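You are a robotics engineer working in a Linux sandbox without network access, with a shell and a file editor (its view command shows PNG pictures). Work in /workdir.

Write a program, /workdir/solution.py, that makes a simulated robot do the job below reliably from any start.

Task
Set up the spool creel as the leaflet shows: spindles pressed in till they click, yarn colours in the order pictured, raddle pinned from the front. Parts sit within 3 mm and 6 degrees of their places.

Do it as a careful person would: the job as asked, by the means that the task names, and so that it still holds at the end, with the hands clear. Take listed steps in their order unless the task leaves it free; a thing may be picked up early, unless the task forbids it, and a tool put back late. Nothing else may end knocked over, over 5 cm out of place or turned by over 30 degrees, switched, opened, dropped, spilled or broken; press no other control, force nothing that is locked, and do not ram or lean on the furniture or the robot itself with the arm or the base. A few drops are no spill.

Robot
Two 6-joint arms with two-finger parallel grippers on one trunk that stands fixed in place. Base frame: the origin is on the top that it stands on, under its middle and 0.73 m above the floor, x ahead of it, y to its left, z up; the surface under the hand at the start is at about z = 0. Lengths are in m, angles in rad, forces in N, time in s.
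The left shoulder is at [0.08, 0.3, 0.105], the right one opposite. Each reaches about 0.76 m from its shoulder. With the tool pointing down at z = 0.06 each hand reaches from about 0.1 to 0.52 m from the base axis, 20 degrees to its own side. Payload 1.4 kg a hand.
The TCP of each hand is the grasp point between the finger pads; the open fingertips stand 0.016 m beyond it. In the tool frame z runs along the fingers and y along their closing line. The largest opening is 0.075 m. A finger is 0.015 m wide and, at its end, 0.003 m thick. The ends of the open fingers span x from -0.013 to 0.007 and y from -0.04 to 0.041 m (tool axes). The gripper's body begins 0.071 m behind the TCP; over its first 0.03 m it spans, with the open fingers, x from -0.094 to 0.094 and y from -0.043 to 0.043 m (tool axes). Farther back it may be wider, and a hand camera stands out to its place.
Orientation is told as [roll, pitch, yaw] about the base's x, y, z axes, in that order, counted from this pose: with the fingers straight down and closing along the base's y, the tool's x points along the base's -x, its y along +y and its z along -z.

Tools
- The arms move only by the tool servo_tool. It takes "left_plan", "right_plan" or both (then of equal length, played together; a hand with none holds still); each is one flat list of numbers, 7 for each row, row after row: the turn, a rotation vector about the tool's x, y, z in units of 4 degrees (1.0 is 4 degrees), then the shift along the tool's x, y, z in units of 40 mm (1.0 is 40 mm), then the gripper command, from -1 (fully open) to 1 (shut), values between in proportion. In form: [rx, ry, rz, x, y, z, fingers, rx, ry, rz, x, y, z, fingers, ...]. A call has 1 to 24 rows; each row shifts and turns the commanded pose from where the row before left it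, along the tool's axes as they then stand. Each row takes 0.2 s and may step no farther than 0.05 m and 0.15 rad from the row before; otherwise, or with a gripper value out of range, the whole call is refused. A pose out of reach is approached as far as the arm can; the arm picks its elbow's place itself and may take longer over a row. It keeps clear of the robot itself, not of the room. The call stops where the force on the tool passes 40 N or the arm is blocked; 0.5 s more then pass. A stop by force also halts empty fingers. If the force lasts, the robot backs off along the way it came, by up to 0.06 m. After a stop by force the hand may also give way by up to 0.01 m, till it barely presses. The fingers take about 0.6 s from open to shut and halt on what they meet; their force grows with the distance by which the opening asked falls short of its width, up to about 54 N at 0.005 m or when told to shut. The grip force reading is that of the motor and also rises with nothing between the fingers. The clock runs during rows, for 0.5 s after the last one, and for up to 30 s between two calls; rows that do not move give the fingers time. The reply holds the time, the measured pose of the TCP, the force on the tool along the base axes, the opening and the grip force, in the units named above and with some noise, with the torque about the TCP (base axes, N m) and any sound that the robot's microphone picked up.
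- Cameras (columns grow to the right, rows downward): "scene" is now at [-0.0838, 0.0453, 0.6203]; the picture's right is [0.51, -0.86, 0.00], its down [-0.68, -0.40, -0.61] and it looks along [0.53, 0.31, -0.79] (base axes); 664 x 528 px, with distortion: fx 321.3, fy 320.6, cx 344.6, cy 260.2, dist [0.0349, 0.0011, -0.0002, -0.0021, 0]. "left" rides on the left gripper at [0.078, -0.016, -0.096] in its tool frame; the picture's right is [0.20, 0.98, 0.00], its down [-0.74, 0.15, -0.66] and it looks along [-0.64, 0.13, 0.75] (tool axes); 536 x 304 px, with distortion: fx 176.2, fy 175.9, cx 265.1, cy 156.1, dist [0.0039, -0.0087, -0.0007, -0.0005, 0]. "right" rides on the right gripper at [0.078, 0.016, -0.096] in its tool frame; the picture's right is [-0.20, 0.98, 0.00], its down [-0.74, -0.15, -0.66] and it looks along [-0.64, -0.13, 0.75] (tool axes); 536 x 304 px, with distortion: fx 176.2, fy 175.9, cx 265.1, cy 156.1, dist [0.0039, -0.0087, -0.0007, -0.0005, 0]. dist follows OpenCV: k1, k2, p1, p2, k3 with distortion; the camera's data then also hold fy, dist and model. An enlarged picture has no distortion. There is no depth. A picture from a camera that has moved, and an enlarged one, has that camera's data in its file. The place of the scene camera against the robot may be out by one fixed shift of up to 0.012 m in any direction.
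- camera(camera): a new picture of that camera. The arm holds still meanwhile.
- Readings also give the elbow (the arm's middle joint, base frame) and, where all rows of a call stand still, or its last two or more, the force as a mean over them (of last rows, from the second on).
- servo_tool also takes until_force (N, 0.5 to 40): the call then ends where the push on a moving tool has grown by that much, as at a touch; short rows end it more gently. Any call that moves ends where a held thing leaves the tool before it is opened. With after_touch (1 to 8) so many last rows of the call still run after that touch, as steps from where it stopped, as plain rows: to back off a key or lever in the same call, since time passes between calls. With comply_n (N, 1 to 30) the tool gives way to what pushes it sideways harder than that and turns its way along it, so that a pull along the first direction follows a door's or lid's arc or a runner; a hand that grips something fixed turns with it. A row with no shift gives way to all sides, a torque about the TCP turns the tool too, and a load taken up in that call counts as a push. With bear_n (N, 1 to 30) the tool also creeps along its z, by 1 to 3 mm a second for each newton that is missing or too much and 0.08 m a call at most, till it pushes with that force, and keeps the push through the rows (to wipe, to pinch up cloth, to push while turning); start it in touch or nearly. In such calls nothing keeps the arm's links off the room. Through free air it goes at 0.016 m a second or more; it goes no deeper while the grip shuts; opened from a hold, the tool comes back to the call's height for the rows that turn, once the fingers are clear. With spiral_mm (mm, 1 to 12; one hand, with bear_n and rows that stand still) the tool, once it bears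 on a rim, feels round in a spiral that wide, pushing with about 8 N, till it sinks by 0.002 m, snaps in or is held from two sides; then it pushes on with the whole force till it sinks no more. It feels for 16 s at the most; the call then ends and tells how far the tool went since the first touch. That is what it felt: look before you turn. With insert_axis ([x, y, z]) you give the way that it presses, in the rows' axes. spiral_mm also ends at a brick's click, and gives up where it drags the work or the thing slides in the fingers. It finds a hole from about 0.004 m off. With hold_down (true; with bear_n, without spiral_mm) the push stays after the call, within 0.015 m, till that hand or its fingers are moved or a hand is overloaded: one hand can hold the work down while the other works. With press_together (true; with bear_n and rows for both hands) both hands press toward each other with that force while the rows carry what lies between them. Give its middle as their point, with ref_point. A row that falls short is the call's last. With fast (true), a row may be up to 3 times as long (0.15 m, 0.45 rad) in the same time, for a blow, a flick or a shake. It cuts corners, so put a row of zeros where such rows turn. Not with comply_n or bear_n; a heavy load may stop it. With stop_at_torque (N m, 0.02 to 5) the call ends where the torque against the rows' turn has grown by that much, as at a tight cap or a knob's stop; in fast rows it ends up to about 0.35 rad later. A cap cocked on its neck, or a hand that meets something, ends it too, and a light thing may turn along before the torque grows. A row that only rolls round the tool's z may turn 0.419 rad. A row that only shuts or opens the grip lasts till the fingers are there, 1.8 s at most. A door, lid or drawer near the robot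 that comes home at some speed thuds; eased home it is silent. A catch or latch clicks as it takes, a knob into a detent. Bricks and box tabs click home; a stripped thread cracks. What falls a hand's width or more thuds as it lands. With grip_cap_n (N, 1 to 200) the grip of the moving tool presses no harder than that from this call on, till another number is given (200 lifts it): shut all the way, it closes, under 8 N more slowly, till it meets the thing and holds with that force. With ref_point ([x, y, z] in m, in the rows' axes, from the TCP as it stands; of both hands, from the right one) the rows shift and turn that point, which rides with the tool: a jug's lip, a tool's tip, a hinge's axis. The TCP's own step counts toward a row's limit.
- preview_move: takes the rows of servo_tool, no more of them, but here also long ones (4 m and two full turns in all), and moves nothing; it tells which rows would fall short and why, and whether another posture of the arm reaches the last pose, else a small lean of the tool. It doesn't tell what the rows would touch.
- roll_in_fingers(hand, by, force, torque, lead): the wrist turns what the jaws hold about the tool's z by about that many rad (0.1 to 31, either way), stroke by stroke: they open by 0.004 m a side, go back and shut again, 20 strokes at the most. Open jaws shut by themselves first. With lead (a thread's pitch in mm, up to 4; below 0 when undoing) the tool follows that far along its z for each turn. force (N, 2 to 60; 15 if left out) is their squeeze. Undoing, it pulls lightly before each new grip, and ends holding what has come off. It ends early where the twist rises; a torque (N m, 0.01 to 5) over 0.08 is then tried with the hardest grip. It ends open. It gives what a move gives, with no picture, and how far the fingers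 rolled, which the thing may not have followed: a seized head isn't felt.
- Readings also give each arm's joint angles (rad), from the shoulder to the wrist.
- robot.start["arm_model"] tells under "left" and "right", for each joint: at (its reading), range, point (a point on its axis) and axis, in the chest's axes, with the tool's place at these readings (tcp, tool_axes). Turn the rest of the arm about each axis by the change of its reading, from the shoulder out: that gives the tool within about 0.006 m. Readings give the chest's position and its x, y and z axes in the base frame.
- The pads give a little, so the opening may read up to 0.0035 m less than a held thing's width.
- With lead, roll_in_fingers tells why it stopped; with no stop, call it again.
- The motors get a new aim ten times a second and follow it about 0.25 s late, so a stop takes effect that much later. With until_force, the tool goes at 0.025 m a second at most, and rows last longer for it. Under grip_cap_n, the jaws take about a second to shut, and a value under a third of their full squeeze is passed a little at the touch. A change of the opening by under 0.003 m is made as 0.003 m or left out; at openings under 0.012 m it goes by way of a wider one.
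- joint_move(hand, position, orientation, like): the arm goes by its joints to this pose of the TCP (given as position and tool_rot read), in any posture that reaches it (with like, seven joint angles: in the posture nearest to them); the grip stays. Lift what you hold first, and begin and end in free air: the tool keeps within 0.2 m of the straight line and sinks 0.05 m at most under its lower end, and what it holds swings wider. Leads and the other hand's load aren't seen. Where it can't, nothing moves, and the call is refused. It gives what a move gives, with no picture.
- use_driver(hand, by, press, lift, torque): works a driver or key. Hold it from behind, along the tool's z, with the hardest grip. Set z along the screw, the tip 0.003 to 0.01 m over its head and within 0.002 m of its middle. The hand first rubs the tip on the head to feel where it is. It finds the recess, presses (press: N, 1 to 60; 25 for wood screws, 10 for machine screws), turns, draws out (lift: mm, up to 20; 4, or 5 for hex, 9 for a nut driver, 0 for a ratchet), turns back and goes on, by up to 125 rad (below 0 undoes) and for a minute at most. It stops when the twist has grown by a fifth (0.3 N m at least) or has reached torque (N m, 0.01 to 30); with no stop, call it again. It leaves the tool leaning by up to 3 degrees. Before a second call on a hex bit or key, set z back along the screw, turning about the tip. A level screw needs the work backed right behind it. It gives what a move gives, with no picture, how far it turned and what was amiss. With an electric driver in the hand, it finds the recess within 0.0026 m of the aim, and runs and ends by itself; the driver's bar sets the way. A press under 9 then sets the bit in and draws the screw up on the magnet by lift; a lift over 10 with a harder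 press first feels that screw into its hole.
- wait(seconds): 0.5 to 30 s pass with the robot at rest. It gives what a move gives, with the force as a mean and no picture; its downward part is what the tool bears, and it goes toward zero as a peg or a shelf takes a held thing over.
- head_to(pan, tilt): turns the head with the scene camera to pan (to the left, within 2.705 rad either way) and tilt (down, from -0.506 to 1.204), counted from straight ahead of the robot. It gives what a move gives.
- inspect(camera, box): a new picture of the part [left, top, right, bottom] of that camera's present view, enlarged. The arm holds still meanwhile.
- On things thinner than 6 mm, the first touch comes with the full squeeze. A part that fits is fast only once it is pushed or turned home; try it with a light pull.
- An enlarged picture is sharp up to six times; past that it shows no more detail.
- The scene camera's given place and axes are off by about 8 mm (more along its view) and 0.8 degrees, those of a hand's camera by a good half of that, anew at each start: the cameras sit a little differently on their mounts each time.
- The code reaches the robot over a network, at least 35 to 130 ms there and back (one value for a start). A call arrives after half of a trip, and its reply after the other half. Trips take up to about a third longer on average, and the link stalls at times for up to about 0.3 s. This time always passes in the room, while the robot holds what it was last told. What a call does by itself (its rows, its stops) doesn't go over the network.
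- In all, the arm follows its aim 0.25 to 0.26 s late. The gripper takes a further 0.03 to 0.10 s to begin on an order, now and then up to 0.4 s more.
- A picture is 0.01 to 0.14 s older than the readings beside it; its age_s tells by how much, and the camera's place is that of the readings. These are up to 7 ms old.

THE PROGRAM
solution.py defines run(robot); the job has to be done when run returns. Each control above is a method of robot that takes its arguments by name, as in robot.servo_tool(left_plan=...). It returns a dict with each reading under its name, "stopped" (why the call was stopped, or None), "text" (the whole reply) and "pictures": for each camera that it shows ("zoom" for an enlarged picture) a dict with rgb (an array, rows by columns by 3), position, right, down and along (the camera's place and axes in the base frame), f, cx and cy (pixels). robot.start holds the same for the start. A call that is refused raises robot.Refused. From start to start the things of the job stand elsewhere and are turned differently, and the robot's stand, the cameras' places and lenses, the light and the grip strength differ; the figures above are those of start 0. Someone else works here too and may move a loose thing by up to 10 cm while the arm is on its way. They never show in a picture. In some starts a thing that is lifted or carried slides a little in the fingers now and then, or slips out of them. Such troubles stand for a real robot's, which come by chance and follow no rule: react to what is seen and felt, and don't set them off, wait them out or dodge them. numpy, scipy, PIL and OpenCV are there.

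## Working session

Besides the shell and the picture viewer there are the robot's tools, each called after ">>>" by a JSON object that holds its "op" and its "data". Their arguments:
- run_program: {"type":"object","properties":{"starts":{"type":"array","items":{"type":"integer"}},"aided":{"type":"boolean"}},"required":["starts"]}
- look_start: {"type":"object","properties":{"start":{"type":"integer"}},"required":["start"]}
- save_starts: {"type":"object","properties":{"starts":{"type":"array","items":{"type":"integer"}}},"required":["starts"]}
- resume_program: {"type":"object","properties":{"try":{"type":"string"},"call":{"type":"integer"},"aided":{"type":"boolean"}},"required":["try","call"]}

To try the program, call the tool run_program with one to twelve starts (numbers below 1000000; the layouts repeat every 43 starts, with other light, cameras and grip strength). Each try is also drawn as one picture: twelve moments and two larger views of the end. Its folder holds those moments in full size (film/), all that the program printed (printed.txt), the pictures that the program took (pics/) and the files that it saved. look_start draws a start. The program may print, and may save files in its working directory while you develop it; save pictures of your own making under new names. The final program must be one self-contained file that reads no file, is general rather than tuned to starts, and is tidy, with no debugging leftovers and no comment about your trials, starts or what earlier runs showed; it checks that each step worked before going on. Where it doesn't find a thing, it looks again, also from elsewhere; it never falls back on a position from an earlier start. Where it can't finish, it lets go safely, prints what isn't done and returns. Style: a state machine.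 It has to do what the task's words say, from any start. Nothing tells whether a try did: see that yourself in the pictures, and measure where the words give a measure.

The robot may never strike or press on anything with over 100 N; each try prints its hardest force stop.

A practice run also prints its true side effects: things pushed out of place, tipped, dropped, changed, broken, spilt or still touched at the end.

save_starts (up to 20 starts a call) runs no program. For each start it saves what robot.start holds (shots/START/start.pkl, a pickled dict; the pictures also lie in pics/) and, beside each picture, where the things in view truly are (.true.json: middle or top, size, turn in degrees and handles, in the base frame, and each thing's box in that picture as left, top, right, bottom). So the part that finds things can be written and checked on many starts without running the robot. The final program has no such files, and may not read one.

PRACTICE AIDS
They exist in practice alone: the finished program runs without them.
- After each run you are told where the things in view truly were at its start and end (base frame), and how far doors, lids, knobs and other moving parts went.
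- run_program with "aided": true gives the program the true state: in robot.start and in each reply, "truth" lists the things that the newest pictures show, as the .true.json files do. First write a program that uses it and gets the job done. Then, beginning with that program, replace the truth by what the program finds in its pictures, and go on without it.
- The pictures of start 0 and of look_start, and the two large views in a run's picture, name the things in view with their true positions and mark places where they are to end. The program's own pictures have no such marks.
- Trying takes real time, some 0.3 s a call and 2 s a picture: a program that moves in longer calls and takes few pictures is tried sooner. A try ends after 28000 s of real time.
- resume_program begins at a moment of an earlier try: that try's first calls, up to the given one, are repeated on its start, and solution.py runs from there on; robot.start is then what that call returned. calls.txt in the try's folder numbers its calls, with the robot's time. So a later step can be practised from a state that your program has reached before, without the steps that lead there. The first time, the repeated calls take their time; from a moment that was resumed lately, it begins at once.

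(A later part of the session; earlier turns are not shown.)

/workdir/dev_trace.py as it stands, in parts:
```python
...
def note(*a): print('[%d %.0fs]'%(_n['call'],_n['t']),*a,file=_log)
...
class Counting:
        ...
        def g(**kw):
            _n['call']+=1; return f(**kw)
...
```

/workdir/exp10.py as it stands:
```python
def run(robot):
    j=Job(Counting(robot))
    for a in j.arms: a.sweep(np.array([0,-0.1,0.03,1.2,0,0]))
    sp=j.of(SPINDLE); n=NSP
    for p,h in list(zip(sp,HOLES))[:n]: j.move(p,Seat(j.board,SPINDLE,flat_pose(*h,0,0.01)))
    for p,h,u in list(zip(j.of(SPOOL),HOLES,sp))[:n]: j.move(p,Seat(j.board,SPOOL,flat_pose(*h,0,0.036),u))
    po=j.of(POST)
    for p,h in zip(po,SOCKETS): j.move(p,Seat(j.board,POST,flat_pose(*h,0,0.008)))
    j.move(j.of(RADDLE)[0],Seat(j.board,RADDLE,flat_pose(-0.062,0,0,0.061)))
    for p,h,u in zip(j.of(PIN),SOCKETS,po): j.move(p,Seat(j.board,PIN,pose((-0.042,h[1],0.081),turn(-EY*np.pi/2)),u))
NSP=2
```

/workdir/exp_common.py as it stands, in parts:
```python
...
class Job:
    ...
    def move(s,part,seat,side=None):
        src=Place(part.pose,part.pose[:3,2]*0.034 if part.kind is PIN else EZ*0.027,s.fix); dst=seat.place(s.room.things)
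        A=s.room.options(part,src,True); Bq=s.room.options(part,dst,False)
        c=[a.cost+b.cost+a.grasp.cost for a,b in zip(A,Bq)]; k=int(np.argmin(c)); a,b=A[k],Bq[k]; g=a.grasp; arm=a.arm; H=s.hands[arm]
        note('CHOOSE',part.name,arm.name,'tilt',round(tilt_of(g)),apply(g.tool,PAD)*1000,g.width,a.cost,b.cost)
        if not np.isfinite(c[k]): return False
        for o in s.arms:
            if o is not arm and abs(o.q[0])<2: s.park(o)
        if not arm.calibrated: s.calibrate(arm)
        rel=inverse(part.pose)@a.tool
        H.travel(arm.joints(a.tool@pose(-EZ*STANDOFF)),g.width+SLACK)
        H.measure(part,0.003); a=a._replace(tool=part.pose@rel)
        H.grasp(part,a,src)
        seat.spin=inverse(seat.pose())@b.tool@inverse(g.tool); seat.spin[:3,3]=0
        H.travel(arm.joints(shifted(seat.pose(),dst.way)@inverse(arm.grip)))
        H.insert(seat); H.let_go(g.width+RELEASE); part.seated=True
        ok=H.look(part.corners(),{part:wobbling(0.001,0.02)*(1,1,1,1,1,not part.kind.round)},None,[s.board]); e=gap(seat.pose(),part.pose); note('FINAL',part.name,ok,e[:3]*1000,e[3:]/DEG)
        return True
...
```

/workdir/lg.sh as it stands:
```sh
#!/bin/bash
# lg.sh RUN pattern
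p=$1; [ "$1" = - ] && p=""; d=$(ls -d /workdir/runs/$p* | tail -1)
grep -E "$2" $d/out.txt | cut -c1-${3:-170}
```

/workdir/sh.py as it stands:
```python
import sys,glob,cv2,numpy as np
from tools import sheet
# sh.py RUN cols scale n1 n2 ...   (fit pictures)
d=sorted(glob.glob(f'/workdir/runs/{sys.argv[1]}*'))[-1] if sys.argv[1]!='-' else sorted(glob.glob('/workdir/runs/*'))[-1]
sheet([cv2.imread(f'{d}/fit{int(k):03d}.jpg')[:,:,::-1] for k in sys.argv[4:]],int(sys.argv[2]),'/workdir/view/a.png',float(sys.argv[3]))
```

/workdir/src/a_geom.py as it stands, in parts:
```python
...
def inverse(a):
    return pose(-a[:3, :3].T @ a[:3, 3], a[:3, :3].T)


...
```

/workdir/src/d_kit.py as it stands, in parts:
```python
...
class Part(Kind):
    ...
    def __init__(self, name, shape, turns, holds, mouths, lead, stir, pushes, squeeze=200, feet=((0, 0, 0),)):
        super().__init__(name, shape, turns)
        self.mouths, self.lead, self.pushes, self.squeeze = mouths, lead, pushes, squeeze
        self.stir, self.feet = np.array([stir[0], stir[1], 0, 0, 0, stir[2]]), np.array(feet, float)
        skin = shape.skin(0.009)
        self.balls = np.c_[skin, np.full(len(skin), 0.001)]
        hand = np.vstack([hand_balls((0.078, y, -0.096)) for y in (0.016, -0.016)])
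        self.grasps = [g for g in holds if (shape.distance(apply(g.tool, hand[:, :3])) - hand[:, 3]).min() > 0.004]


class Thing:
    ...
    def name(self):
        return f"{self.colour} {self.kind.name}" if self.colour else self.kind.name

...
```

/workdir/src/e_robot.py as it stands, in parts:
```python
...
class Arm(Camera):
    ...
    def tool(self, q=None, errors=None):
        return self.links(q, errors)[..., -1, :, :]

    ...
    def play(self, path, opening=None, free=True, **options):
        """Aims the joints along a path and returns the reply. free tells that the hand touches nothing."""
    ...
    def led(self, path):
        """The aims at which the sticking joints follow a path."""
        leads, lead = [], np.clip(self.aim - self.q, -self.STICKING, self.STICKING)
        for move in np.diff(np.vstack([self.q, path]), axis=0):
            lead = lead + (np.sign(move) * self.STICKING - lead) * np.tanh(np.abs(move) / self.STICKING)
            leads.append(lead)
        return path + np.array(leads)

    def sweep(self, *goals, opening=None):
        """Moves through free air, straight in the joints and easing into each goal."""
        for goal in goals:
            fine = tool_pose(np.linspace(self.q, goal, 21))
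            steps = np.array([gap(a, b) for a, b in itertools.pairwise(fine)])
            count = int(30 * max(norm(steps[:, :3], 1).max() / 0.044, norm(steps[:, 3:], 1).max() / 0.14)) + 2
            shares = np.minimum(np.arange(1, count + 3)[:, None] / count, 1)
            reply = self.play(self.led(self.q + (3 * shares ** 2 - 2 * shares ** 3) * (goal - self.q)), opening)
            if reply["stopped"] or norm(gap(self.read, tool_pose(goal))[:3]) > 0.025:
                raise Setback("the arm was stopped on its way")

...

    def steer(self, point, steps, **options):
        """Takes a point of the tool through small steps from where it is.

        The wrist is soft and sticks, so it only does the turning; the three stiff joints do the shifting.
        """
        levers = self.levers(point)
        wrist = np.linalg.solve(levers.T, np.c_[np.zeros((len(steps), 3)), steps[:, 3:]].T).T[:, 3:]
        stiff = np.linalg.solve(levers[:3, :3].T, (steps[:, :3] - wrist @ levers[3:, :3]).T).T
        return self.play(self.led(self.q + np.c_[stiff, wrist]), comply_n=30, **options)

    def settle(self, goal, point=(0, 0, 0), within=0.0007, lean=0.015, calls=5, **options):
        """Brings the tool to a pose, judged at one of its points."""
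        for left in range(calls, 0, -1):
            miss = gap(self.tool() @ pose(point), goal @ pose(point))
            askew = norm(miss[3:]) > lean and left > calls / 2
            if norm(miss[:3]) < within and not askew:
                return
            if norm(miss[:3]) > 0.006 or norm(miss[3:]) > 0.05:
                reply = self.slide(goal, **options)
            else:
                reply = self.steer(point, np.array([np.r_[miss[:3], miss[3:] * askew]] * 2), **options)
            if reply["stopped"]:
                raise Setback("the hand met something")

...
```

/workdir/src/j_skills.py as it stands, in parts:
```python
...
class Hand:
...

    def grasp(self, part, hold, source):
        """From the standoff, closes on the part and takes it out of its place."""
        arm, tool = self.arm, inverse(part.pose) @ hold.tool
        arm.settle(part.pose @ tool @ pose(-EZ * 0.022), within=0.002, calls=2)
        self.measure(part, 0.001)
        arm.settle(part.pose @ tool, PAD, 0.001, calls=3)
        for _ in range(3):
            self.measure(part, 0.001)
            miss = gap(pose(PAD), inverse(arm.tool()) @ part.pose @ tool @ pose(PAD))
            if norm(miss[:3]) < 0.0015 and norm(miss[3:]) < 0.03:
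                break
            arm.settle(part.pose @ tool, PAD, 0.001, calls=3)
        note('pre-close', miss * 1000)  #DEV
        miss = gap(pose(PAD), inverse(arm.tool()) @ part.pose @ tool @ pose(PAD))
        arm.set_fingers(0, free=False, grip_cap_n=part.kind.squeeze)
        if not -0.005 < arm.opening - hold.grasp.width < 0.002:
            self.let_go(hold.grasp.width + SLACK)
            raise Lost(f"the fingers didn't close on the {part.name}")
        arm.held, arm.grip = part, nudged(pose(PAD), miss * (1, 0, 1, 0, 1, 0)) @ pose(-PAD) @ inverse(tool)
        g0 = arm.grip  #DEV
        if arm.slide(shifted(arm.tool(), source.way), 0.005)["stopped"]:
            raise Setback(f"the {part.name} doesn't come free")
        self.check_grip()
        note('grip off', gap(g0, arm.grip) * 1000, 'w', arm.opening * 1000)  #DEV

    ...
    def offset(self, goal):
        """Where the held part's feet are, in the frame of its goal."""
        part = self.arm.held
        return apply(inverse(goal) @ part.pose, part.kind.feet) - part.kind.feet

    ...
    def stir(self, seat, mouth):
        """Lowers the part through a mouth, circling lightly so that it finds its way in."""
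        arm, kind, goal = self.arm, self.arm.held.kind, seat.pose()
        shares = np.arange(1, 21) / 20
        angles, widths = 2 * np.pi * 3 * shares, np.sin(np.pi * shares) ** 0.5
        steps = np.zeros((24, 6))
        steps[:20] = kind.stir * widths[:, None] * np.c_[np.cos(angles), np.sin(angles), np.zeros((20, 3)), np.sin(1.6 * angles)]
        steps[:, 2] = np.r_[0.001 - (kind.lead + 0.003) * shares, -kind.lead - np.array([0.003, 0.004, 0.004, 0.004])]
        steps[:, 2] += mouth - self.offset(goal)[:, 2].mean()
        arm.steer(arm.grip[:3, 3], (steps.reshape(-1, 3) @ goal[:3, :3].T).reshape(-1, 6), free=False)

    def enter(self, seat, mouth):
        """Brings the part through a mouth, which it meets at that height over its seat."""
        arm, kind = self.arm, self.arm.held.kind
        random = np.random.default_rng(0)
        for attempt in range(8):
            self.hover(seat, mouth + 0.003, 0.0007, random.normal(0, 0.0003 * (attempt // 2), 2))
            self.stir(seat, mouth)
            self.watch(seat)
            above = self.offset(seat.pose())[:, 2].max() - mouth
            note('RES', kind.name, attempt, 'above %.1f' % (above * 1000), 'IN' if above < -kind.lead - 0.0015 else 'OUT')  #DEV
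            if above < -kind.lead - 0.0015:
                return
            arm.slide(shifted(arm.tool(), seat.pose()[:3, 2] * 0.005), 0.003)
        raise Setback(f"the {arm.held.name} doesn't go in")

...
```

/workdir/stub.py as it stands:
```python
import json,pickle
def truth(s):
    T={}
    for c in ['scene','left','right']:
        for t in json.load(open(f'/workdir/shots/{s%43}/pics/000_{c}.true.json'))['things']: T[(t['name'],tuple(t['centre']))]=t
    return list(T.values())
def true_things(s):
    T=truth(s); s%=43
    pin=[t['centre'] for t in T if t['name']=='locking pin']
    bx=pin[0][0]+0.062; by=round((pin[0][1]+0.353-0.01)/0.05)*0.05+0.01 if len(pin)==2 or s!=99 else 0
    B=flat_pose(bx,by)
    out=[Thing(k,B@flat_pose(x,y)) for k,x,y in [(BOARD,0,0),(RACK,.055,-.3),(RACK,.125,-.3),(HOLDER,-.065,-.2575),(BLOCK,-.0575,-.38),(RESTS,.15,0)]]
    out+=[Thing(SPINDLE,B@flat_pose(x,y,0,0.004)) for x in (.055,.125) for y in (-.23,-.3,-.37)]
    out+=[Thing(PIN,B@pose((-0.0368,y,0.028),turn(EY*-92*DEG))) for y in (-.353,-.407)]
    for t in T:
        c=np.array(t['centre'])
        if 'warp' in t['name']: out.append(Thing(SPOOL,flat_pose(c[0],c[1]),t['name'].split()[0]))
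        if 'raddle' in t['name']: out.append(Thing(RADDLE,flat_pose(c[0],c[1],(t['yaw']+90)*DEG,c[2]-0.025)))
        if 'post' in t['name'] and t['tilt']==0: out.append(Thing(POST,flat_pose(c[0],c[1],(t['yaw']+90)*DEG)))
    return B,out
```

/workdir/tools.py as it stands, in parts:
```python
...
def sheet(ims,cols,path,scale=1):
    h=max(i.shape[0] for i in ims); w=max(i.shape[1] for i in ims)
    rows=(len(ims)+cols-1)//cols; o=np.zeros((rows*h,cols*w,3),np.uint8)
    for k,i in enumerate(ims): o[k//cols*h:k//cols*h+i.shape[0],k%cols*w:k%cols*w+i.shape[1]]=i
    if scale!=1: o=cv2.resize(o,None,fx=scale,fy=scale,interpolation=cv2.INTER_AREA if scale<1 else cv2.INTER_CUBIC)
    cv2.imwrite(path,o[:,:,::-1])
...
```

```bash
cd /workdir && python3 - <<'EOF'
s=open('src/e_robot.py').read()
s=s.replace("""        for goal in goals:
""","""        for goal in goals:
            note('   sweep', self.name[0], self.q, '->', goal)  #DEV
""")
open('src/e_robot.py','w').write(s)
EOF
sed -i 's/NSP=2/NSP=0/' exp10.py; ./build.sh exp10.py
```

```text
(no output)
```

>>> {"op": "run_program", "data": {"starts": [0]}}

```text
start 0: the program crashed; ended at 52 s after 40 calls; force stops 0; side effects: sc post0 is still touched; picture: runs/036_start0/film.png
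truly, at the start (base frame, m): blue warp spool middle [0.327, 0.695, 0.034], turned -92.0 degrees; orange warp spool middle [0.136, 0.556, 0.034], turned -98.0 degrees; cream warp spool middle [0.49, 0.687, 0.034], turned -93.0 degrees; green warp spool middle [0.102, 0.663, 0.034], turned 119.0 degrees; yellow warp spool middle [0.268, 0.574, 0.034], turned -91.0 degrees; red warp spool middle [0.506, 0.609, 0.034], turned 124.0 degrees; forked post middle [0.45, -0.089, 0.043], turned 79.0 degrees; forked post middle [0.247, -0.087, 0.043], turned 136.0 degrees; raddle middle [0.458, 0.36, 0.027], turned -90.0 degrees; locking pin middle [0.246, 0.007, 0.028], turned -90.0 degrees; locking pin middle [0.246, -0.047, 0.028], turned -90.0 degrees; spool spindle middle [0.363, 0.13, 0.057], turned -90.0 degrees; spool spindle middle [0.363, 0.06, 0.057], turned -90.0 degrees; spool spindle middle [0.363, -0.01, 0.057], turned -90.0 degrees; spool spindle middle [0.433, 0.13, 0.057], turned -90.0 degrees; spool spindle middle [0.433, 0.06, 0.057], turned -90.0 degrees
truly, at the end (base frame, m): blue warp spool middle [0.327, 0.695, 0.034], turned -92.0 degrees; cream warp spool middle [0.49, 0.687, 0.034], turned -93.0 degrees; yellow warp spool middle [0.268, 0.574, 0.034], turned -91.0 degrees; red warp spool middle [0.506, 0.609, 0.034], turned 124.0 degrees; forked post middle [0.256, 0.454, 0.22], turned 128.0 degrees; forked post middle [0.247, -0.087, 0.043], turned 136.0 degrees; raddle middle [0.458, 0.36, 0.027], turned -90.0 degrees; locking pin middle [0.246, 0.007, 0.028], turned -90.0 degrees; locking pin middle [0.246, -0.047, 0.028], turned -90.0 degrees; spool spindle middle [0.363, 0.13, 0.057], turned -90.0 degrees; spool spindle middle [0.363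, 0.06, 0.057], turned -90.0 degrees; spool spindle middle [0.363, -0.01, 0.057], turned -90.0 degrees; spool spindle middle [0.433, 0.13, 0.057], turned -90.0 degrees; spool spindle middle [0.433, 0.06, 0.057], turned -90.0 degrees; spool spindle middle [0.433, -0.01, 0.057], turned -90.0 degrees; creel base middle [0.308, 0.36, 0.012], turned -90.0 degrees
Traceback (most recent call last):
  File "solution.py", line 1378, in run
    for p,h in zip(po,SOCKETS): j.move(p,Seat(j.board,POST,flat_pose(*h,0,0.008)))
                                ~~~~~~^^^^^^^^^^^^^^^^^^^^^^^^^^^^^^^^^^^^^^^^^^^^
  File "solution.py", line 1365, in move
    H.travel(arm.joints(shifted(seat.pose(),dst.way)@inverse(arm.grip)))
    ~~~~~~~~^^^^^^^^^^^^^^^^^^^^^^^^^^^^^^^^^^^^^^^^^^^^^^^^^^^^^^^^^^^^
  File "solution.py", line 1152, in travel
    self.arm.sweep(*way, opening=opening)
    ~~~~~~~~~~~~~~^^^^^^^^^^^^^^^^^^^^^^^
  File "solution.py", line 819, in sweep
    reply = self.play(self.led(self.q + (3 * shares ** 2 - 2 * shares ** 3) * (goal - self.q)), opening)
  File "solution.py", line 779, in play
    raise Setback("the hand can't reach that far")
<run_path>.Setback: the hand can't reach that far
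```

```bash
cd /workdir && ./lg.sh - "CHOOSE|RES|FINAL|  at |push|grip off|sweep"
```

```text
[0 0s]    sweep l [-0.    0.43 -0.22  1.36 -0.01 -0.01] -> [ 0.   -0.1   0.03  1.2   0.    0.  ]
[1 2s]    sweep r [ 0.    0.43 -0.3   1.43  0.01  0.01] -> [ 0.   -0.1   0.03  1.2   0.    0.  ]
[2 4s] CHOOSE post left tilt 30 [ 0.  0. 48.] 0.024 0.8437136860905682 1.0692905748653354
[2 4s]    sweep r [-0.   -0.09  0.02  1.2   0.   -0.  ] -> [-2.3  0.2  0.   1.1  0.   0. ]
[4 12s]    sweep l [ 0.   -0.09  0.02  1.21 -0.    0.  ] -> [ 0.   -0.1   0.05  1.2   0.    0.  ]
[7 13s]    sweep l [ 0.   -0.1   0.06  1.19  0.    0.  ] -> [ 0.2   0.25 -0.2   0.9  -0.4   0.7 ]
[9 16s]    sweep l [ 0.2   0.25 -0.2   0.9  -0.39  0.7 ] -> [-0.2  0.   0.1  0.9  0.4 -0.7]
[11 21s]    sweep l [-0.2  -0.    0.11  0.9   0.4  -0.7 ] -> [-0.89  0.56 -0.83  1.06  0.33 -0.65]
[12 25s]    sweep l [-0.89  0.56 -0.83  1.06  0.33 -0.65] -> [-0.89  0.74 -0.63  0.98  0.33 -0.64]
[37 42s] grip off [-0.84 -0.13 -0.19 -1.81 -2.67 -1.55] w 23.5
[37 42s]    sweep l [-0.87  0.83 -0.72  0.95  0.34 -0.63] -> [-0.87  0.65 -0.76  0.96  0.33 -0.64]
[38 44s]    sweep l [-0.87  0.66 -0.77  0.97  0.33 -0.63] -> [-0.87 -0.25  0.05  1.3   0.    0.  ]
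[39 48s]    sweep l [-0.88 -0.25  0.05  1.31  0.   -0.  ] -> [ 0.71 -0.25  0.05  1.3   0.    0.  ]
[40 52s]    sweep l [ 0.72 -0.24  0.05  1.3  -0.01  0.02] -> [ 0.71  0.24  0.14  1.54  0.38 -2.54]
```

```bash
cd /workdir && python3 - <<'EOF'
s=open('exp_common.py').read()
s=s.replace("        rel=inverse(part.pose)@a.tool\n","        part.pose=a.tool@inverse(g.tool); rel=g.tool\n")
open('exp_common.py','w').write(s)
s=open('src/j_skills.py').read()
s=s.replace("""    def grasp(self, part, hold, source):""","""    def grasp(self, part, grasp, source):""").replace("arm, tool = self.arm, inverse(part.pose) @ hold.tool","arm, tool = self.arm, grasp.tool").replace("hold.grasp.width","grasp.width")
open('src/j_skills.py','w').write(s)
s=open('exp_common.py').read()
s=s.replace("H.grasp(part,a,src)","H.grasp(part,g,src)")
open('exp_common.py','w').write(s)
EOF
./build.sh exp10.py
```

```text
(no output)
```

>>> {"op": "run_program", "data": {"starts": [0]}}

```text
start 0: the program crashed; ended at 237 s after 215 calls; force stops 0; side effects: sc raddle is still touched; picture: runs/037_start0/film.png
truly, at the start (base frame, m): blue warp spool middle [0.327, 0.695, 0.034], turned -92.0 degrees; orange warp spool middle [0.136, 0.556, 0.034], turned -98.0 degrees; cream warp spool middle [0.49, 0.687, 0.034], turned -93.0 degrees; green warp spool middle [0.102, 0.663, 0.034], turned 119.0 degrees; yellow warp spool middle [0.268, 0.574, 0.034], turned -91.0 degrees; red warp spool middle [0.506, 0.609, 0.034], turned 124.0 degrees; forked post middle [0.45, -0.089, 0.043], turned 79.0 degrees; forked post middle [0.247, -0.087, 0.043], turned 136.0 degrees; raddle middle [0.458, 0.36, 0.027], turned -90.0 degrees; locking pin middle [0.246, 0.007, 0.028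], turned -90.0 degrees; locking pin middle [0.246, -0.047, 0.028], turned -90.0 degrees; spool spindle middle [0.363, 0.13, 0.057], turned -90.0 degrees; spool spindle middle [0.363, 0.06, 0.057], turned -90.0 degrees; spool spindle middle [0.363, -0.01, 0.057], turned -90.0 degrees; spool spindle middle [0.433, 0.13, 0.057], turned -90.0 degrees; spool spindle middle [0.433, 0.06, 0.057], turned -90.0 degrees
truly, at the end (base frame, m): blue warp spool middle [0.327, 0.695, 0.034], turned -92.0 degrees; orange warp spool middle [0.136, 0.556, 0.034], turned -98.0 degrees; cream warp spool middle [0.49, 0.687, 0.034], turned -93.0 degrees; green warp spool middle [0.102, 0.663, 0.034], turned 119.0 degrees; yellow warp spool middle [0.268, 0.574, 0.034], turned -91.0 degrees; red warp spool middle [0.506, 0.609, 0.034], turned 124.0 degrees; forked post middle [0.246, 0.495, 0.051], turned 90.0 degrees; forked post middle [0.246, 0.225, 0.051], turned 90.0 degrees; raddle middle [0.247, 0.362, 0.107], turned -90.0 degrees; locking pin middle [0.246, 0.007, 0.028], turned -90.0 degrees; locking pin middle [0.246, -0.047, 0.028], turned -90.0 degrees; spool spindle middle [0.363, 0.13, 0.057], turned -90.0 degrees; spool spindle middle [0.363, 0.06, 0.057], turned -90.0 degrees; spool spindle middle [0.363, -0.01, 0.057], turned -90.0 degrees; spool spindle middle [0.433, 0.13, 0.057], turned -90.0 degrees; spool spindle middle [0.433, 0.06, 0.057], turned -90.0 degrees
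Traceback (most recent call last):
  File "solution.py", line 1379, in run
    j.move(j.of(RADDLE)[0],Seat(j.board,RADDLE,flat_pose(-0.062,0,0,0.061)))
    ~~~~~~^^^^^^^^^^^^^^^^^^^^^^^^^^^^^^^^^^^^^^^^^^^^^^^^^^^^^^^^^^^^^^^^^^
  File "solution.py", line 1366, in move
    H.insert(seat); H.let_go(g.width+RELEASE); part.seated=True
    ~~~~~~~~^^^^^^
  File "solution.py", line 1261, in insert
    self.enter(seat, mouth)
    ~~~~~~~~~~^^^^^^^^^^^^^
  File "solution.py", line 1253, in enter
    raise Setback(f"the {arm.held.name} doesn't go in")
<run_path>.Setback: the raddle doesn't go in
```

```bash
cd /workdir && ./lg.sh - "CHOOSE|RES|FINAL|  at |push|grip off"
```

```text
[2 4s] CHOOSE post left tilt 30 [ 0.  0. 48.] 0.024 0.8437136860905682 1.0692905748653354
[26 35s] grip off [ 0.17  0.1  -0.03 -1.55  2.06 -0.39] w 23.5
[32 48s]    at [ 4.19 -0.28 30.76] [-1.14 -0.17 -1.22] F [-0.3 -0.1  2.1]
[38 52s]    at [-0.61 -1.55 17.9 ] [-0.07 -0.1   0.13] F [ 1.4  1.2 -1.7]
[41 53s]    at [ 0.54  0.08 19.14] [ 0.15 -0.36  0.12] F [0.6 1.5 1. ]
[44 59s]    at [-1.17 -0.26  8.79] [-1.77  1.27  0.46] F [-1.8 -4.8 -2. ]
[44 59s] RES post 0 above -7.2 IN
[46 62s] push 12 [-2.39 -0.66 -0.57] [-0.5  0.3 15.5]
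[49 63s]    at [-1.82 -0.58  0.44] [-1.64  1.54  0.64] F [-0.3  0.5  6.7]
[53 66s] FINAL post True [-0.64 -0.28  0.02] [ 0.02  0.46 -0.59]
[53 66s] CHOOSE post left tilt 15 [ 0.  0. 75.] 0.03 0.8768097069929666 0.8702732952493385
[75 89s] grip off [-0.33 -0.47  0.08  6.31 -4.88 -5.58] w 29.4
[80 98s]    at [-2.91 -1.46 32.45] [ 0.07  1.11 -0.3 ] F [ 2.5 -1.7  1.2]
[85 101s]    at [-0.3  -0.5  19.29] [ 0.44  1.3  -0.45] F [ 3.  -1.8  1.3]
[88 106s]    at [-1.11 -1.79 15.52] [-1.45 -1.82 -0.09] F [-3.1  1.2 16.9]
[88 106s] RES post 0 above -0.5 OUT
[93 110s]    at [ 0.73  0.25 17.62] [ 0.55  0.53 -0.85] F [ 3.  -1.7  1.3]
[96 115s]    at [-0.01  0.43  9.33] [-0.66 -2.52 -0.98] F [-3.5  0.4 -1.6]
[96 115s] RES post 1 above -6.7 IN
[98 118s] push 12 [1.   0.22 1.09] [-1.7  0.4 11.8]
[101 119s]    at [0.35 0.5  1.23] [-0.81 -2.68 -0.39] F [-1.4  1.4  0.7]
[105 123s] FINAL post True [-0.33 -0.39 -0.33] [-0.2   0.29 -0.54]
[105 123s] CHOOSE raddle left tilt 0 [ 0. 37. 20.] 0.01 1.6352676068747363 0.7748965470665492
[125 144s] grip off [ 0.34  0.56 -0.53 -8.16 13.31  2.62] w 9.700000000000001
[129 149s]    at [ 0.06 -0.46 47.9   0.7  -0.45 46.36] [0.33 0.11 0.14] F [3.3 2.  2.8]
[135 153s]    at [ 1.25  1.36 28.84 -1.61  1.4  25.04] [ 0.81 -0.13 -0.61] F [1.9 2.9 0.6]
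[141 157s]    at [ 1.03 -1.3  25.81 -1.4  -1.28 27.79] [-0.42  0.13 -0.52] F [-3.3 -2.9 -3.6]
[145 159s]    at [ 0.13 -0.49 26.06 -0.71 -0.49 27.38] [-0.28  0.09 -0.18] F [1.8 1.2 0.5]
[148 165s]    at [-0.09  0.47 12.9   0.04  0.68 23.32] [-2.21  2.67 -0.02] F [-1.3 -0.1  0.3]
[148 165s] RES raddle 0 above -0.3 OUT
[154 169s]    at [-0.17  0.1  26.51 -0.16  0.1  26.71] [-0.04 -0.1   0.  ] F [ 2.3  1.8 -1.2]
[157 175s]    at [-0.21  0.33 12.91 -0.11  0.5  22.52] [-2.04  2.53 -0.02] F [-3.3 -2.7 -3.2]
[157 175s] RES raddle 1 above -1.1 OUT
[163 179s]    at [ 0.1   0.42 28.19 -0.29  0.43 25.72] [ 0.52 -0.7  -0.09] F [2.5 3.4 2. ]
[166 185s]    at [-0.03 -0.19 13.59 -1.1  -0.07 21.69] [-1.72  2.04 -0.26] F [ 1.4 -1.1 -0.2]
[166 185s] RES raddle 2 above -1.9 OUT
[173 190s]    at [-0.25 -0.02 26.71  0.22 -0.02 26.11] [ 0.13 -0.06  0.1 ] F [-1.1 -1.   0.1]
[176 196s]    at [-1.1   0.9  12.51  0.74  1.1  22.58] [-2.15  2.71  0.34] F [-2.9 -4.5 -3.2]
[176 196s] RES raddle 3 above -1.0 OUT
[182 200s]    at [-0.68 -0.03 27.15 -0.02 -0.02 25.92] [ 0.26 -0.15  0.14] F [2.5 4.1 2. ]
[185 206s]    at [-0.03 -1.3  12.77 -0.36 -1.13 22.44] [-2.05  2.42 -0.11] F [-4.3 -3.3 -3.3]
[185 206s] RES raddle 4 above -1.2 OUT
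[189 208s]    at [ 0.26 -0.32 26.61  0.08 -0.32 26.92] [-0.07 -0.23 -0.04] F [4.  1.3 0.8]
[192 214s]    at [ 0.32  1.08 12.67  0.44  1.24 21.96] [-1.97  2.39 -0.02] F [-3.9 -2.5 -2.7]
[192 214s] RES raddle 5 above -1.6 OUT
[197 217s]    at [-2.93 -0.48 27.13 -2.46 -0.48 25.85] [ 0.27 -0.49  0.1 ] F [3.4 2.8 1.8]
[200 223s]    at [-2.71 -4.28 11.88 -3.79 -3.87 26.64] [-3.13  1.95 -0.28] F [-2.2 -0.9 -0.8]
[200 223s] RES raddle 6 above 3.0 OUT
[207 228s]    at [ 0.09 -1.46 26.61 -2.98 -1.44 25.85] [ 0.16  0.06 -0.65] F [-3.1 -3.  -3.4]
[211 230s]    at [-1.28 -0.26 26.65 -1.4  -0.26 26.31] [ 0.07 -0.02 -0.02] F [-2.4 -1.9 -2.9]
[214 236s]    at [-1.17  0.67 12.17 -0.61  0.87 22.3 ] [-2.15  2.79  0.07] F [-2.6 -3.7 -3.4]
[214 236s] RES raddle 7 above -1.3 OUT
```

```bash
cd /workdir && python3 - <<'EOF'
s=open('src/e_robot.py').read()
a=s.index("    def steer("); b=s.index("    def settle(")
s=s[:a]+'''    def steer(self, point, steps, shifts, **options):
        """Takes a point of the tool through small steps and shifts from where it is.

        The wrist is soft and sticks, so it takes part in the steps alone; the three stiff joints make the shifts.
        """
        levers = self.levers(point)
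        path = self.q + np.linalg.solve(levers.T, np.transpose(steps)).T
        path[:, :3] += np.linalg.solve(levers[:3, :3].T, np.transpose(shifts)).T
        return self.play(self.led(path), comply_n=30, **options)

'''+s[b:]
s=s.replace("reply = self.steer(point, np.array([np.r_[miss[:3], miss[3:] * askew]] * 2), **options)","reply = self.steer(point, [miss * askew] * 2, [miss[:3] * (not askew)] * 2, **options)")
open('src/e_robot.py','w').write(s)
s=open('src/j_skills.py').read()
a=s.index("        shares = np.arange(1, 21) / 20"); b=s.index("    def enter(")
s=s[:a]+'''        shares = np.minimum(np.arange(1, 25) / 20, 1)
        angles, widths = 2 * np.pi * 3 * shares, np.sqrt(np.sin(np.pi * shares).clip(0))
        heights = 0.001 - (kind.lead + 0.003) * shares - np.r_[np.zeros(20), 0.001, 0.002, 0.002, 0.002]
        heights += mouth - self.offset(goal)[:, 2].mean()
        steps = np.hstack([np.outer(values, goal[:3, 2]) for values in (heights, kind.stir[2] * widths * np.sin(1.6 * angles))])
        shifts = (kind.stir[:2] * widths[:, None] * np.c_[np.cos(angles), np.sin(angles)]) @ goal[:3, :2].T
        arm.steer(arm.grip[:3, 3], steps, shifts, free=False)

'''+s[b:]
open('src/j_skills.py','w').write(s)
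s=open('src/d_kit.py').read()
s=s.replace("np.array([stir[0], stir[1], 0, 0, 0, stir[2]])","np.array(stir)")
open('src/d_kit.py','w').write(s)
EOF
./build.sh exp10.py
```

```text
(no output)
```

>>> {"op": "run_program", "data": {"starts": [0]}}

```text
start 0: the program crashed; ended at 221 s after 189 calls; force stops 0; side effects: sc pin0 is still touched; picture: runs/038_start0/film.png
truly, at the start (base frame, m): blue warp spool middle [0.327, 0.695, 0.034], turned -92.0 degrees; orange warp spool middle [0.136, 0.556, 0.034], turned -98.0 degrees; cream warp spool middle [0.49, 0.687, 0.034], turned -93.0 degrees; green warp spool middle [0.102, 0.663, 0.034], turned 119.0 degrees; yellow warp spool middle [0.268, 0.574, 0.034], turned -91.0 degrees; red warp spool middle [0.506, 0.609, 0.034], turned 124.0 degrees; forked post middle [0.45, -0.089, 0.043], turned 79.0 degrees; forked post middle [0.247, -0.087, 0.043], turned 136.0 degrees; raddle middle [0.458, 0.36, 0.027], turned -90.0 degrees; locking pin middle [0.246, 0.007, 0.028], turned -90.0 degrees; locking pin middle [0.246, -0.047, 0.028], turned -90.0 degrees; spool spindle middle [0.363, 0.13, 0.057], turned -90.0 degrees; spool spindle middle [0.363, 0.06, 0.057], turned -90.0 degrees; spool spindle middle [0.363, -0.01, 0.057], turned -90.0 degrees; spool spindle middle [0.433, 0.13, 0.057], turned -90.0 degrees; spool spindle middle [0.433, 0.06, 0.057], turned -90.0 degrees
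truly, at the end (base frame, m): blue warp spool middle [0.327, 0.695, 0.034], turned -92.0 degrees; orange warp spool middle [0.136, 0.556, 0.034], turned -98.0 degrees; cream warp spool middle [0.49, 0.687, 0.034], turned -93.0 degrees; green warp spool middle [0.102, 0.663, 0.034], turned 119.0 degrees; yellow warp spool middle [0.268, 0.574, 0.034], turned -91.0 degrees; red warp spool middle [0.506, 0.609, 0.034], turned 124.0 degrees; forked post middle [0.248, 0.495, 0.052], turned 90.0 degrees; forked post middle [0.246, 0.225, 0.051], turned 90.0 degrees; raddle middle [0.248, 0.359, 0.086], turned -91.0 degrees; locking pin middle [0.21, 0.494, 0.082], turned -91.0 degrees; locking pin middle [0.246, -0.047, 0.028], turned -90.0 degrees; spool spindle middle [0.363, 0.13, 0.057], turned -90.0 degrees; spool spindle middle [0.363, 0.06, 0.057], turned -90.0 degrees; spool spindle middle [0.363, -0.01, 0.057], turned -90.0 degrees; spool spindle middle [0.433, 0.13, 0.057], turned -90.0 degrees; spool spindle middle [0.433, 0.06, 0.057], turned -90.0 degrees
Traceback (most recent call last):
  File "solution.py", line 1380, in run
    for p,h,u in zip(j.of(PIN),SOCKETS,po): j.move(p,Seat(j.board,PIN,pose((-0.042,h[1],0.081),turn(-EY*np.pi/2)),u))
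                                            ~~~~~~^^^^^^^^^^^^^^^^^^^^^^^^^^^^^^^^^^^^^^^^^^^^^^^^^^^^^^^^^^^^^^^^^^^
  File "solution.py", line 1366, in move
    H.insert(seat); H.let_go(g.width+RELEASE); part.seated=True
    ~~~~~~~~^^^^^^
  File "solution.py", line 1261, in insert
    self.enter(seat, mouth)
    ~~~~~~~~~~^^^^^^^^^^^^^
  File "solution.py", line 1247, in enter
    self.watch(seat)
    ~~~~~~~~~~^^^^^^
  File "solution.py", line 1226, in watch
    self.check_grip(np.vstack([close, apply(seat.pose(), [EZ * part.kind.mouths[0]])]), seat.loose(), seat.marks)
    ~~~~~~~~~~~~~~~^^^^^^^^^^^^^^^^^^^^^^^^^^^^^^^^^^^^^^^^^^^^^^^^^^^^^^^^^^^^^^^^^^^^^^^^^^^^^^^^^^^^^^^^^^^^^^
  File "solution.py", line 1175, in check_grip
    raise Setback(f"the {part.name} doesn't show in the fingers")
<run_path>.Setback: the pin doesn't show in the fingers
```

```bash
cd /workdir && ./lg.sh - "CHOOSE|RES|FINAL|  at |push|grip off"
```

```text
[2 4s] CHOOSE post left tilt 30 [ 0.  0. 48.] 0.024 0.8437136860905682 1.0692905748653354
[29 36s] grip off [-0.37 -0.02 -0.43  2.36  6.26 -1.09] w 23.5
[35 48s]    at [-0.14 -0.37 28.19] [-1.09  1.13  0.06] F [0.5 0.6 3.3]
[40 51s]    at [-0.29  0.   18.29] [-0.31  0.3   0.2 ] F [ 1.1  2.4 -1.4]
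[43 57s]    at [-0.92 -0.04  9.94] [-0.55  0.41  0.16] F [-0.5 -1.1  2.8]
[43 57s] RES post 0 above -6.1 IN
[45 59s] push 12 [-3.36  0.5  -0.34] [-1.2 -2.4 12.6]
[48 61s]    at [-1.48 -0.42  0.23] [-0.58  0.51  0.14] F [-1.7 -4.4  3.3]
[52 64s] FINAL post True [-0.94 -0.32  0.59] [0.05 0.42 0.03]
[52 64s] CHOOSE post left tilt 15 [ 0.  0. 75.] 0.03 0.8770110811118714 0.8498572383208532
[69 84s] grip off [-1.74 -0.46 -0.56  8.87 -2.16 -6.43] w 29.4
[74 92s]    at [-5.32  1.17 31.17] [ 0.06  0.78 -0.06] F [ 3.7 -2.3  2.3]
[78 94s]    at [-1.05 -0.74 18.51] [-0.4   0.42 -0.23] F [ 3.1 -0.6  2.1]
[84 98s]    at [-0.02  0.19 19.03] [-0.15  0.26 -0.64] F [-2.5  1.  -2.1]
[87 104s]    at [-0.41  0.69  9.55] [-0.19  0.27 -0.65] F [ 1.8 -0.8  1.2]
[87 104s] RES post 0 above -6.4 IN
[89 106s] push 12 [ 0.03  0.26 -1.19] [ 0.3 -0.2  7.5]
[92 108s]    at [-0.33  1.18 -0.96] [ 0.21 -0.04 -0.72] F [ 0.5 -1.7 -0.8]
[96 111s] FINAL post True [ 0.23 -0.95 -0.97] [-0.27 -0.06 -0.67]
[96 111s] CHOOSE raddle left tilt 0 [ 0. 37. 20.] 0.01 1.6372695630613683 0.7936704748903949
[117 134s] grip off [ 0.36  0.48 -0.53 -8.54 13.71  1.81] w 9.700000000000001
[121 139s]    at [ 1.47  0.95 46.49  2.06  0.95 44.98] [0.32 0.01 0.13] F [2.8 2.8 0.6]
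[125 141s]    at [ 0.46  0.33 27.52  0.36  0.34 25.61] [ 0.41  0.2  -0.02] F [3.7 1.7 1. ]
[128 147s]    at [ 1.63  1.41 19.43  0.89  1.41 17.64] [ 0.38  0.13 -0.16] F [0.8 0.1 2. ]
[128 147s] RES raddle 0 above -4.2 IN
[132 149s]    at [-0.52 -0.39 12.02 -0.55 -0.39 12.09] [-0.02 -0.33 -0.01] F [3.9 1.7 0.8]
[135 154s]    at [0.55 0.02 3.05 0.1  0.02 2.73] [ 0.07 -0.42 -0.09] F [ 1.  -0.8  2. ]
[135 154s] RES raddle 0 above -6.0 IN
[137 157s] push 8 [ 0.3  -1.12 -0.66 -0.92 -1.11 -1.03] [-1.3 -1.8  0.9]
[140 158s]    at [ 0.12 -1.66 -1.38 -0.23 -1.65  1.29] [-0.57 -0.35 -0.07] F [0.7 0.7 0.9]
[144 162s] FINAL raddle True [ 0.39 -0.55 -0.38] [-0.7  -0.7   0.05]
[144 162s] CHOOSE pin left tilt 80 [ 0.  0. 51.] 0.016 2.471225808590846 3.3106103990153493
[169 189s] grip off [  0.59  -1.31   4.75   0.97 -25.3  -19.61] w 14.6
[178 212s]    at [-5.73  0.07 50.96] [1.06 6.07 0.07] F [-1.4 -0.2  1.7]
[184 214s]    at [-0.7   0.41 36.94] [-0.34  0.55 -0.36] F [ 0.1  4.3 -0.4]
```

```bash
cd /workdir && tail -32 runs/038*/out.txt | grep -v sweep | cut -c1-200; N=$(ls runs/038*/fit* | wc -l); python3 sh.py - 1 0.7 $((N-5)) $((N-4)) $((N-2)) $N
```

```text
[144 162s]    pic 35 l f152 r8 raddle 0.77/147 base 0.80/179 | [-0.2 -0.3  0.2 -0.1 -0.1 -0.1] [ 0.3  0.5  0.  -0.3 -0.2  0. ]
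[144 162s] FINAL raddle True [ 0.39 -0.55 -0.38] [-0.7  -0.7   0.05]
[144 162s] CHOOSE pin left tilt 80 [ 0.  0. 51.] 0.016 2.471225808590846 3.3106103990153493
[151 178s]    pic 36 l f152 r13 pin 0.80/38 base 0.71/66 holder 0.92/260 block 0.94/200 | [-0.3 -0.1 -1.5  0.3 -0.2 -0.1] [ 0.7 -0.1  0.   0.   0.   0.1]
[154 180s]    pic 37 l f152 r8 pin 0.69/30 base 0.63/50 holder 0.83/260 block 0.82/198 | [-0.1  0.3 -0.2  0.1 -0.1  0. ] [-0.5  0.   0.   0.   0.  -0.3]
[156 182s]    l 2 rows {'comply_n': 30} err [ 0.16  2.34 -3.32] [ 1 -7 -7  3 -6  8] F [-1.1 -6.7 -0.2] w 33.8 g 0.1  
[157 183s]    l 2 rows {'comply_n': 30} err [ 0.96  0.88 -2.33] [ 0 -7 -3  6 -7  6] F [-0.8 -1.3 -3.3] w 33.8 g 0.0  
[159 183s]    pic 38 l f152 r8 pin 0.65/28 base 0.71/23 holder 0.82/260 block 0.90/198 | [-0.1 -0.1 -0.7  0.2  0.   0. ] [-0.3 -0.1  0.   0.   0.  -0. ]
[160 184s]    l 2 rows {'comply_n': 30} err [ 1.29 -0.36 -1.97] [  0 -11   3   4  -7   7] F [ 0.2 -3.3 -1.5] w 33.8 g 0.1  
[161 185s]    l 2 rows {'comply_n': 30} err [ 0.61 -1.11  0.42] [ 2 -3  3  3 -6  8] F [ 0.9 -5.2 -1. ] w 33.8 g 0.1  
[163 185s]    pic 39 l f152 r8 pin 0.55/28 base 0.77/24 holder 0.81/260 block 0.90/196 | [ 0.9  0.2  0.1  0.  -0.1  0.1] [ 0. -0.  0.  0.  0.  0.]
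[163 185s] pre-close [-0.67 -0.02 -0.04 10.8  -4.67  1.27]
[164 187s]    l 3 rows {'grip_cap_n': 200} err [1.3  0.36 0.5 ] [-2  2 -2  4 -3  5] F [-0.8 -5.6  0.2] w 14.6 g 54.0  
[167 189s]    pic 40 l f152 r8 pin 0.38/72 base 0.75/7 holder 0.95/222 block 0.93/140 | [ 0.3  0.7 -0.7  0.   0.1  0. ] [ 0.3  0.3  0.  -0.   0.3  0.3]
[169 189s]    pic 41 l f152 r14 pin 0.57/70 base 0.72/7 holder 0.95/222 block 0.93/140 | [ 0.3  0.7 -0.7  0.   0.1  0. ] [ 0.8 -0.3  3.5  0.1 -1.4 -1.1]
[169 189s] grip off [  0.59  -1.31   4.75   0.97 -25.3  -19.61] w 14.6
[176 212s]    pic 42 l f152 r9 post 0.75/191 pin 0.54/70 base 0.85/168 | [ 0.2  0.6 -0.8 -0.3  0.  -0. ] [ 0.5  0.   0.  -0.   0.1  0.4] [-1.   0.4 -0.4 -0.1  0.4  0.3]
[178 212s]    pic 43 l f152 r13 post 0.76/191 pin 0.66/70 base 0.86/168 | [ 0.2  0.5 -0.8 -0.3  0.  -0. ] [0.5 0.  0.  0.1 0.2 0.4] [-1.4  0.4 -2.7 -0.1  6.   1.2]
[178 212s]    at [-5.73  0.07 50.96] [1.06 6.07 0.07] F [-1.4 -0.2  1.7]
[180 214s]    l 2 rows {'comply_n': 30} err [ 1.93  0.25 -1.31] [ 4 -2 -4 10  6 -4] F [ 0.1  4.3 -0.4] w 14.6 g 53.9  
[182 214s]    pic 44 l f152 r8 post 0.88/169 pin 0.55/70 base 0.87/166 | [ 0.6  0.3  1.1  0.1 -0.3 -0.1] [ 0.2  0.1 -0.  -0.   0.1 -0.3] [ 0.1  0.1 -0.   0.  -0.1 -0.1]
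[184 214s]    pic 45 l f152 r14 post 0.89/169 pin 0.59/69 base 0.88/166 | [ 0.5  0.3  1.1  0.1 -0.3 -0.1] [ 0.2  0.1 -0.  -0.   0.1 -0.3] [ 0.1  0.2  0.   0.   0.1 -0.3]
[184 214s]    at [-0.7   0.41 36.94] [-0.34  0.55 -0.36] F [ 0.1  4.3 -0.4]
[185 220s]    l 24 rows {'comply_n': 30} err [-1.24 -0.85  0.34] [ 0  2  1 -4 -6 -9] F [-5.7 -2.5  4.5] w 14.6 g 53.8  
[187 220s]    pic 46 l f152 r8 post 0.84/189 pin 0.54/68 base 0.90/172 | [-2.2  1.4 -0.5  0.  -0.3  0.1] [0.2 0.1 0.1 0.1 2.1 0.2] [-0.5  0.1 -0.2 -0.   0.4  0.2]
[189 220s]    pic 47 l f152 r14 post 0.82/189 pin 0.55/64 base 0.91/172 | [-2.2  1.4 -0.6 -0.  -0.3  0.1] [0.2 0.1 0.1 0.1 2.1 0.2] [ 0.5  0.1 -1.3  0.1 -0.1 -2.1]
```

View /workdir/view/a.png

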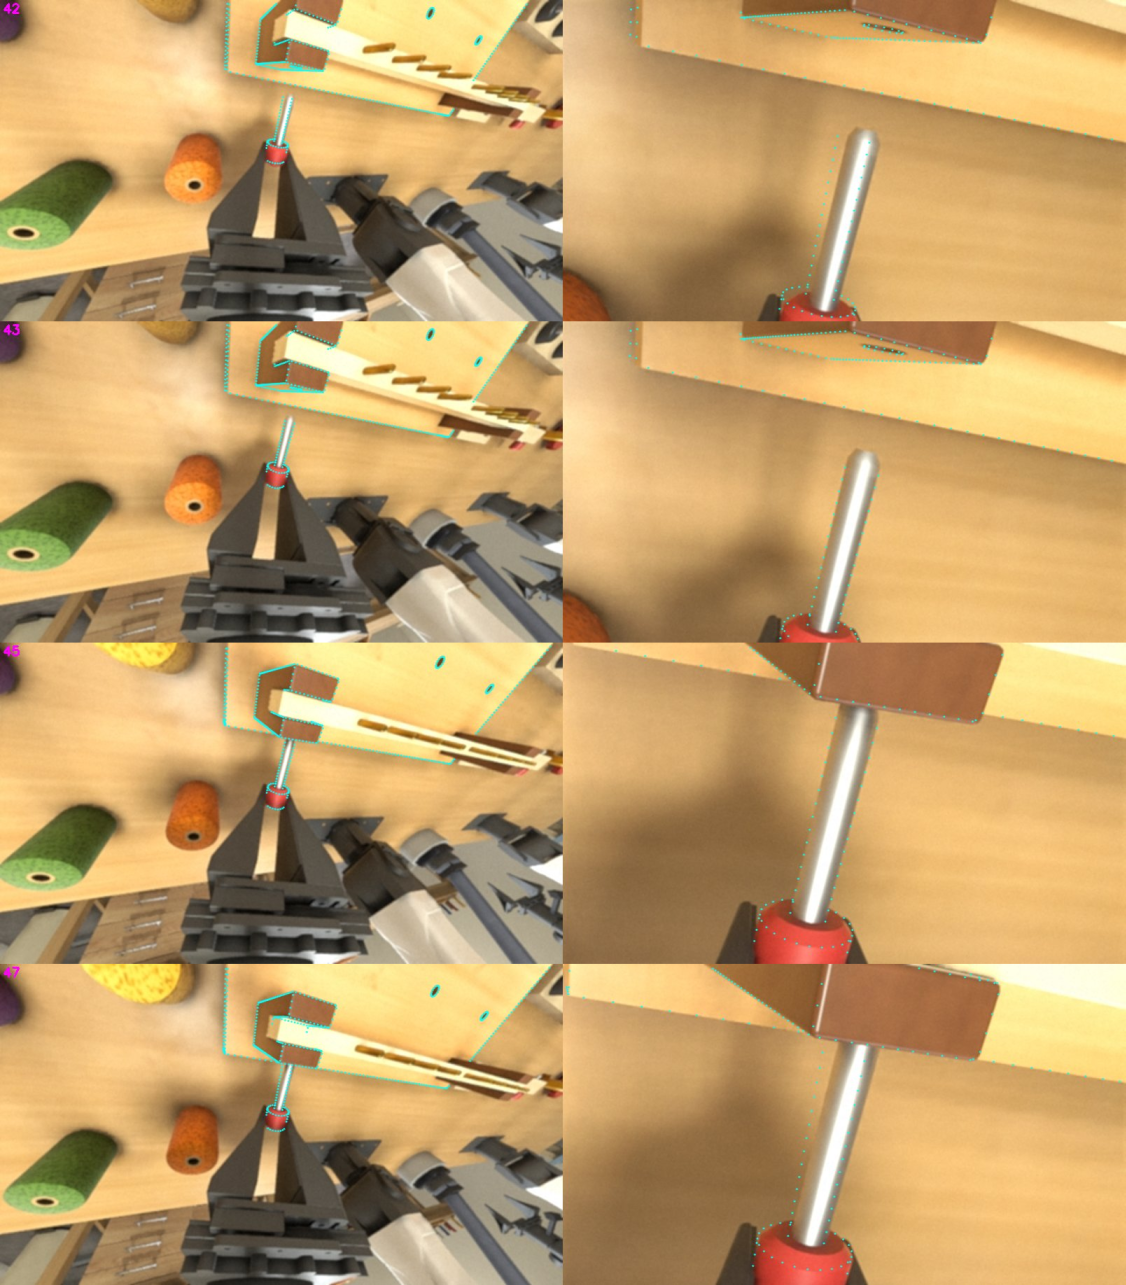

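```bash
cd /workdir && cat fake.py; cat t_pin.py; ls runs/038*/pics | tail -4; python3 - <<'EOF'
import cv2,glob
from tools import sheet
f=sorted(glob.glob('/workdir/runs/038*/pics/*zoom*.png'))
sheet([cv2.imread(x)[:,:,::-1] for x in (f[-17],f[-15],f[-11],f[-1])],2,'/workdir/view/a.png',1.2)
EOF
```

```text
"""Kinematic stand-in for the robot, to catch plain coding errors: python3 fake.py START"""
import sys,os,pickle,runpy,numpy as np
from scipy.spatial.transform import Rotation as Rot
s=int(sys.argv[1]); os.makedirs(f'/tmp/fake_start{s}',exist_ok=True); os.chdir(f'/tmp/fake_start{s}')
D=np.diag([-1.,1,-1])
class Robot:
    class Refused(Exception): pass
    def __init__(r): r.start=pickle.load(open(f'/workdir/shots/{s}/start.pkl','rb')); r.now={k:v for k,v in r.start.items() if k not in('pictures','arm_model')}
    def servo_tool(r,**kw):
        for side in('left','right'):
            if side+'_plan' in kw:
                rows=np.array(kw[side+'_plan']).reshape(-1,7); assert len(rows)<=24 and np.abs(rows[:,6]).max()<=1
                p=np.array(r.now[side+'_position']); R=Rot.from_euler('xyz',r.now[side+'_tool_rot']).as_matrix()@D
                for w in rows: p=p+R@w[3:6]*.04; R=R@Rot.from_rotvec(np.radians(w[:3]*4)).as_matrix()
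                r.now[side+'_position']=list(p); r.now[side+'_tool_rot']=list(Rot.from_matrix(R@D).as_euler('xyz')); r.now[side+'_opening']=(1-rows[-1,6])*.0375
        return dict(r.now)
    def wait(r,**kw): return dict(r.now)
    head_to=wait
    def camera(r,camera): return {'pictures':r.start['pictures']}
    def inspect(r,camera,box):
        d=dict(r.start['pictures'][camera]); k=d['rgb'].shape[1]/(box[2]-box[0]); d.update(f=d['f']*k,cx=(d['cx']-box[0])*k,cy=(d['cy']-box[1])*k,rgb=d['rgb']*0+100)
        return {'pictures':{'zoom':d}}
runpy.run_path('/workdir/solution.py')['run'](Robot())
for f in 'a_geom b_body c_vision d_kit e_robot f_plan'.split(): exec(open(f'/workdir/src/{f}.py').read())
exec(open('stub.py').read())
import time,sys
class R: pass
seen=set()
for s in range(43):
    r=R(); r.start=pickle.load(open(f'shots/{s}/start.pkl','rb'))
    arms=[Arm(r,'left'),Arm(r,'right')]; room=Room(arms); B,room.things=true_things(s)
    key=tuple(B[:2,3].round(2))
    if key in seen: continue
    seen.add(key)
    for a in arms: a.q=np.r_[a.sign*2.3,0.2,0,1.0,0,0]
    room.things=[t for t in room.things if t.kind not in (SPOOL,SPINDLE,POST,RADDLE)]
    room.things+=[Thing(SPINDLE,B@flat_pose(*h,0,0.009)) for h in HOLES]+[Thing(SPOOL,B@flat_pose(*h,0,0.034)) for h in HOLES]+[Thing(POST,B@flat_pose(*h,0,0.008)) for h in SOCKETS]+[Thing(RADDLE,B@flat_pose(-0.062,0,0,0.061))]
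    of=lambda k:[t for t in room.things if t.kind is k]
    fix=[t for t in room.things if t.kind in(BOARD,RACK,BLOCK,RESTS)]
    def tl(g): return round(np.degrees(np.arctan2(-g.tool[2,0],-g.tool[2,2])))
    def show(O):
        d={}
        for o in O:
            if np.isfinite(o.cost): k=o.arm.name[0].upper()+str(tl(o.grasp)); d[k]=min(d.get(k,99),o.cost+o.grasp.cost)
        return d
    P=[show(room.options(p,Place(p.pose,p.pose[:3,2]*0.043,fix),True)) for p in of(PIN)]
    print(s,key,'pick',[' '.join(p) for p in P] if '-v' in sys.argv else '')
    for h in SOCKETS:
        D=show(room.options(of(PIN)[0],Place(B@pose((-0.042,h[1],0.081),turn(-EY*90*DEG)),-EX*0.043,of(POST)+of(RADDLE)),False))
        print('    y=%.3f'%(h[1]+key[1]),' '.join('%s:%.1f%s'%(k,v,'*'*sum(k in p for p in P)) for k,v in D.items()))
215_zoom.json
215_zoom.png
216_zoom.json
216_zoom.png
```

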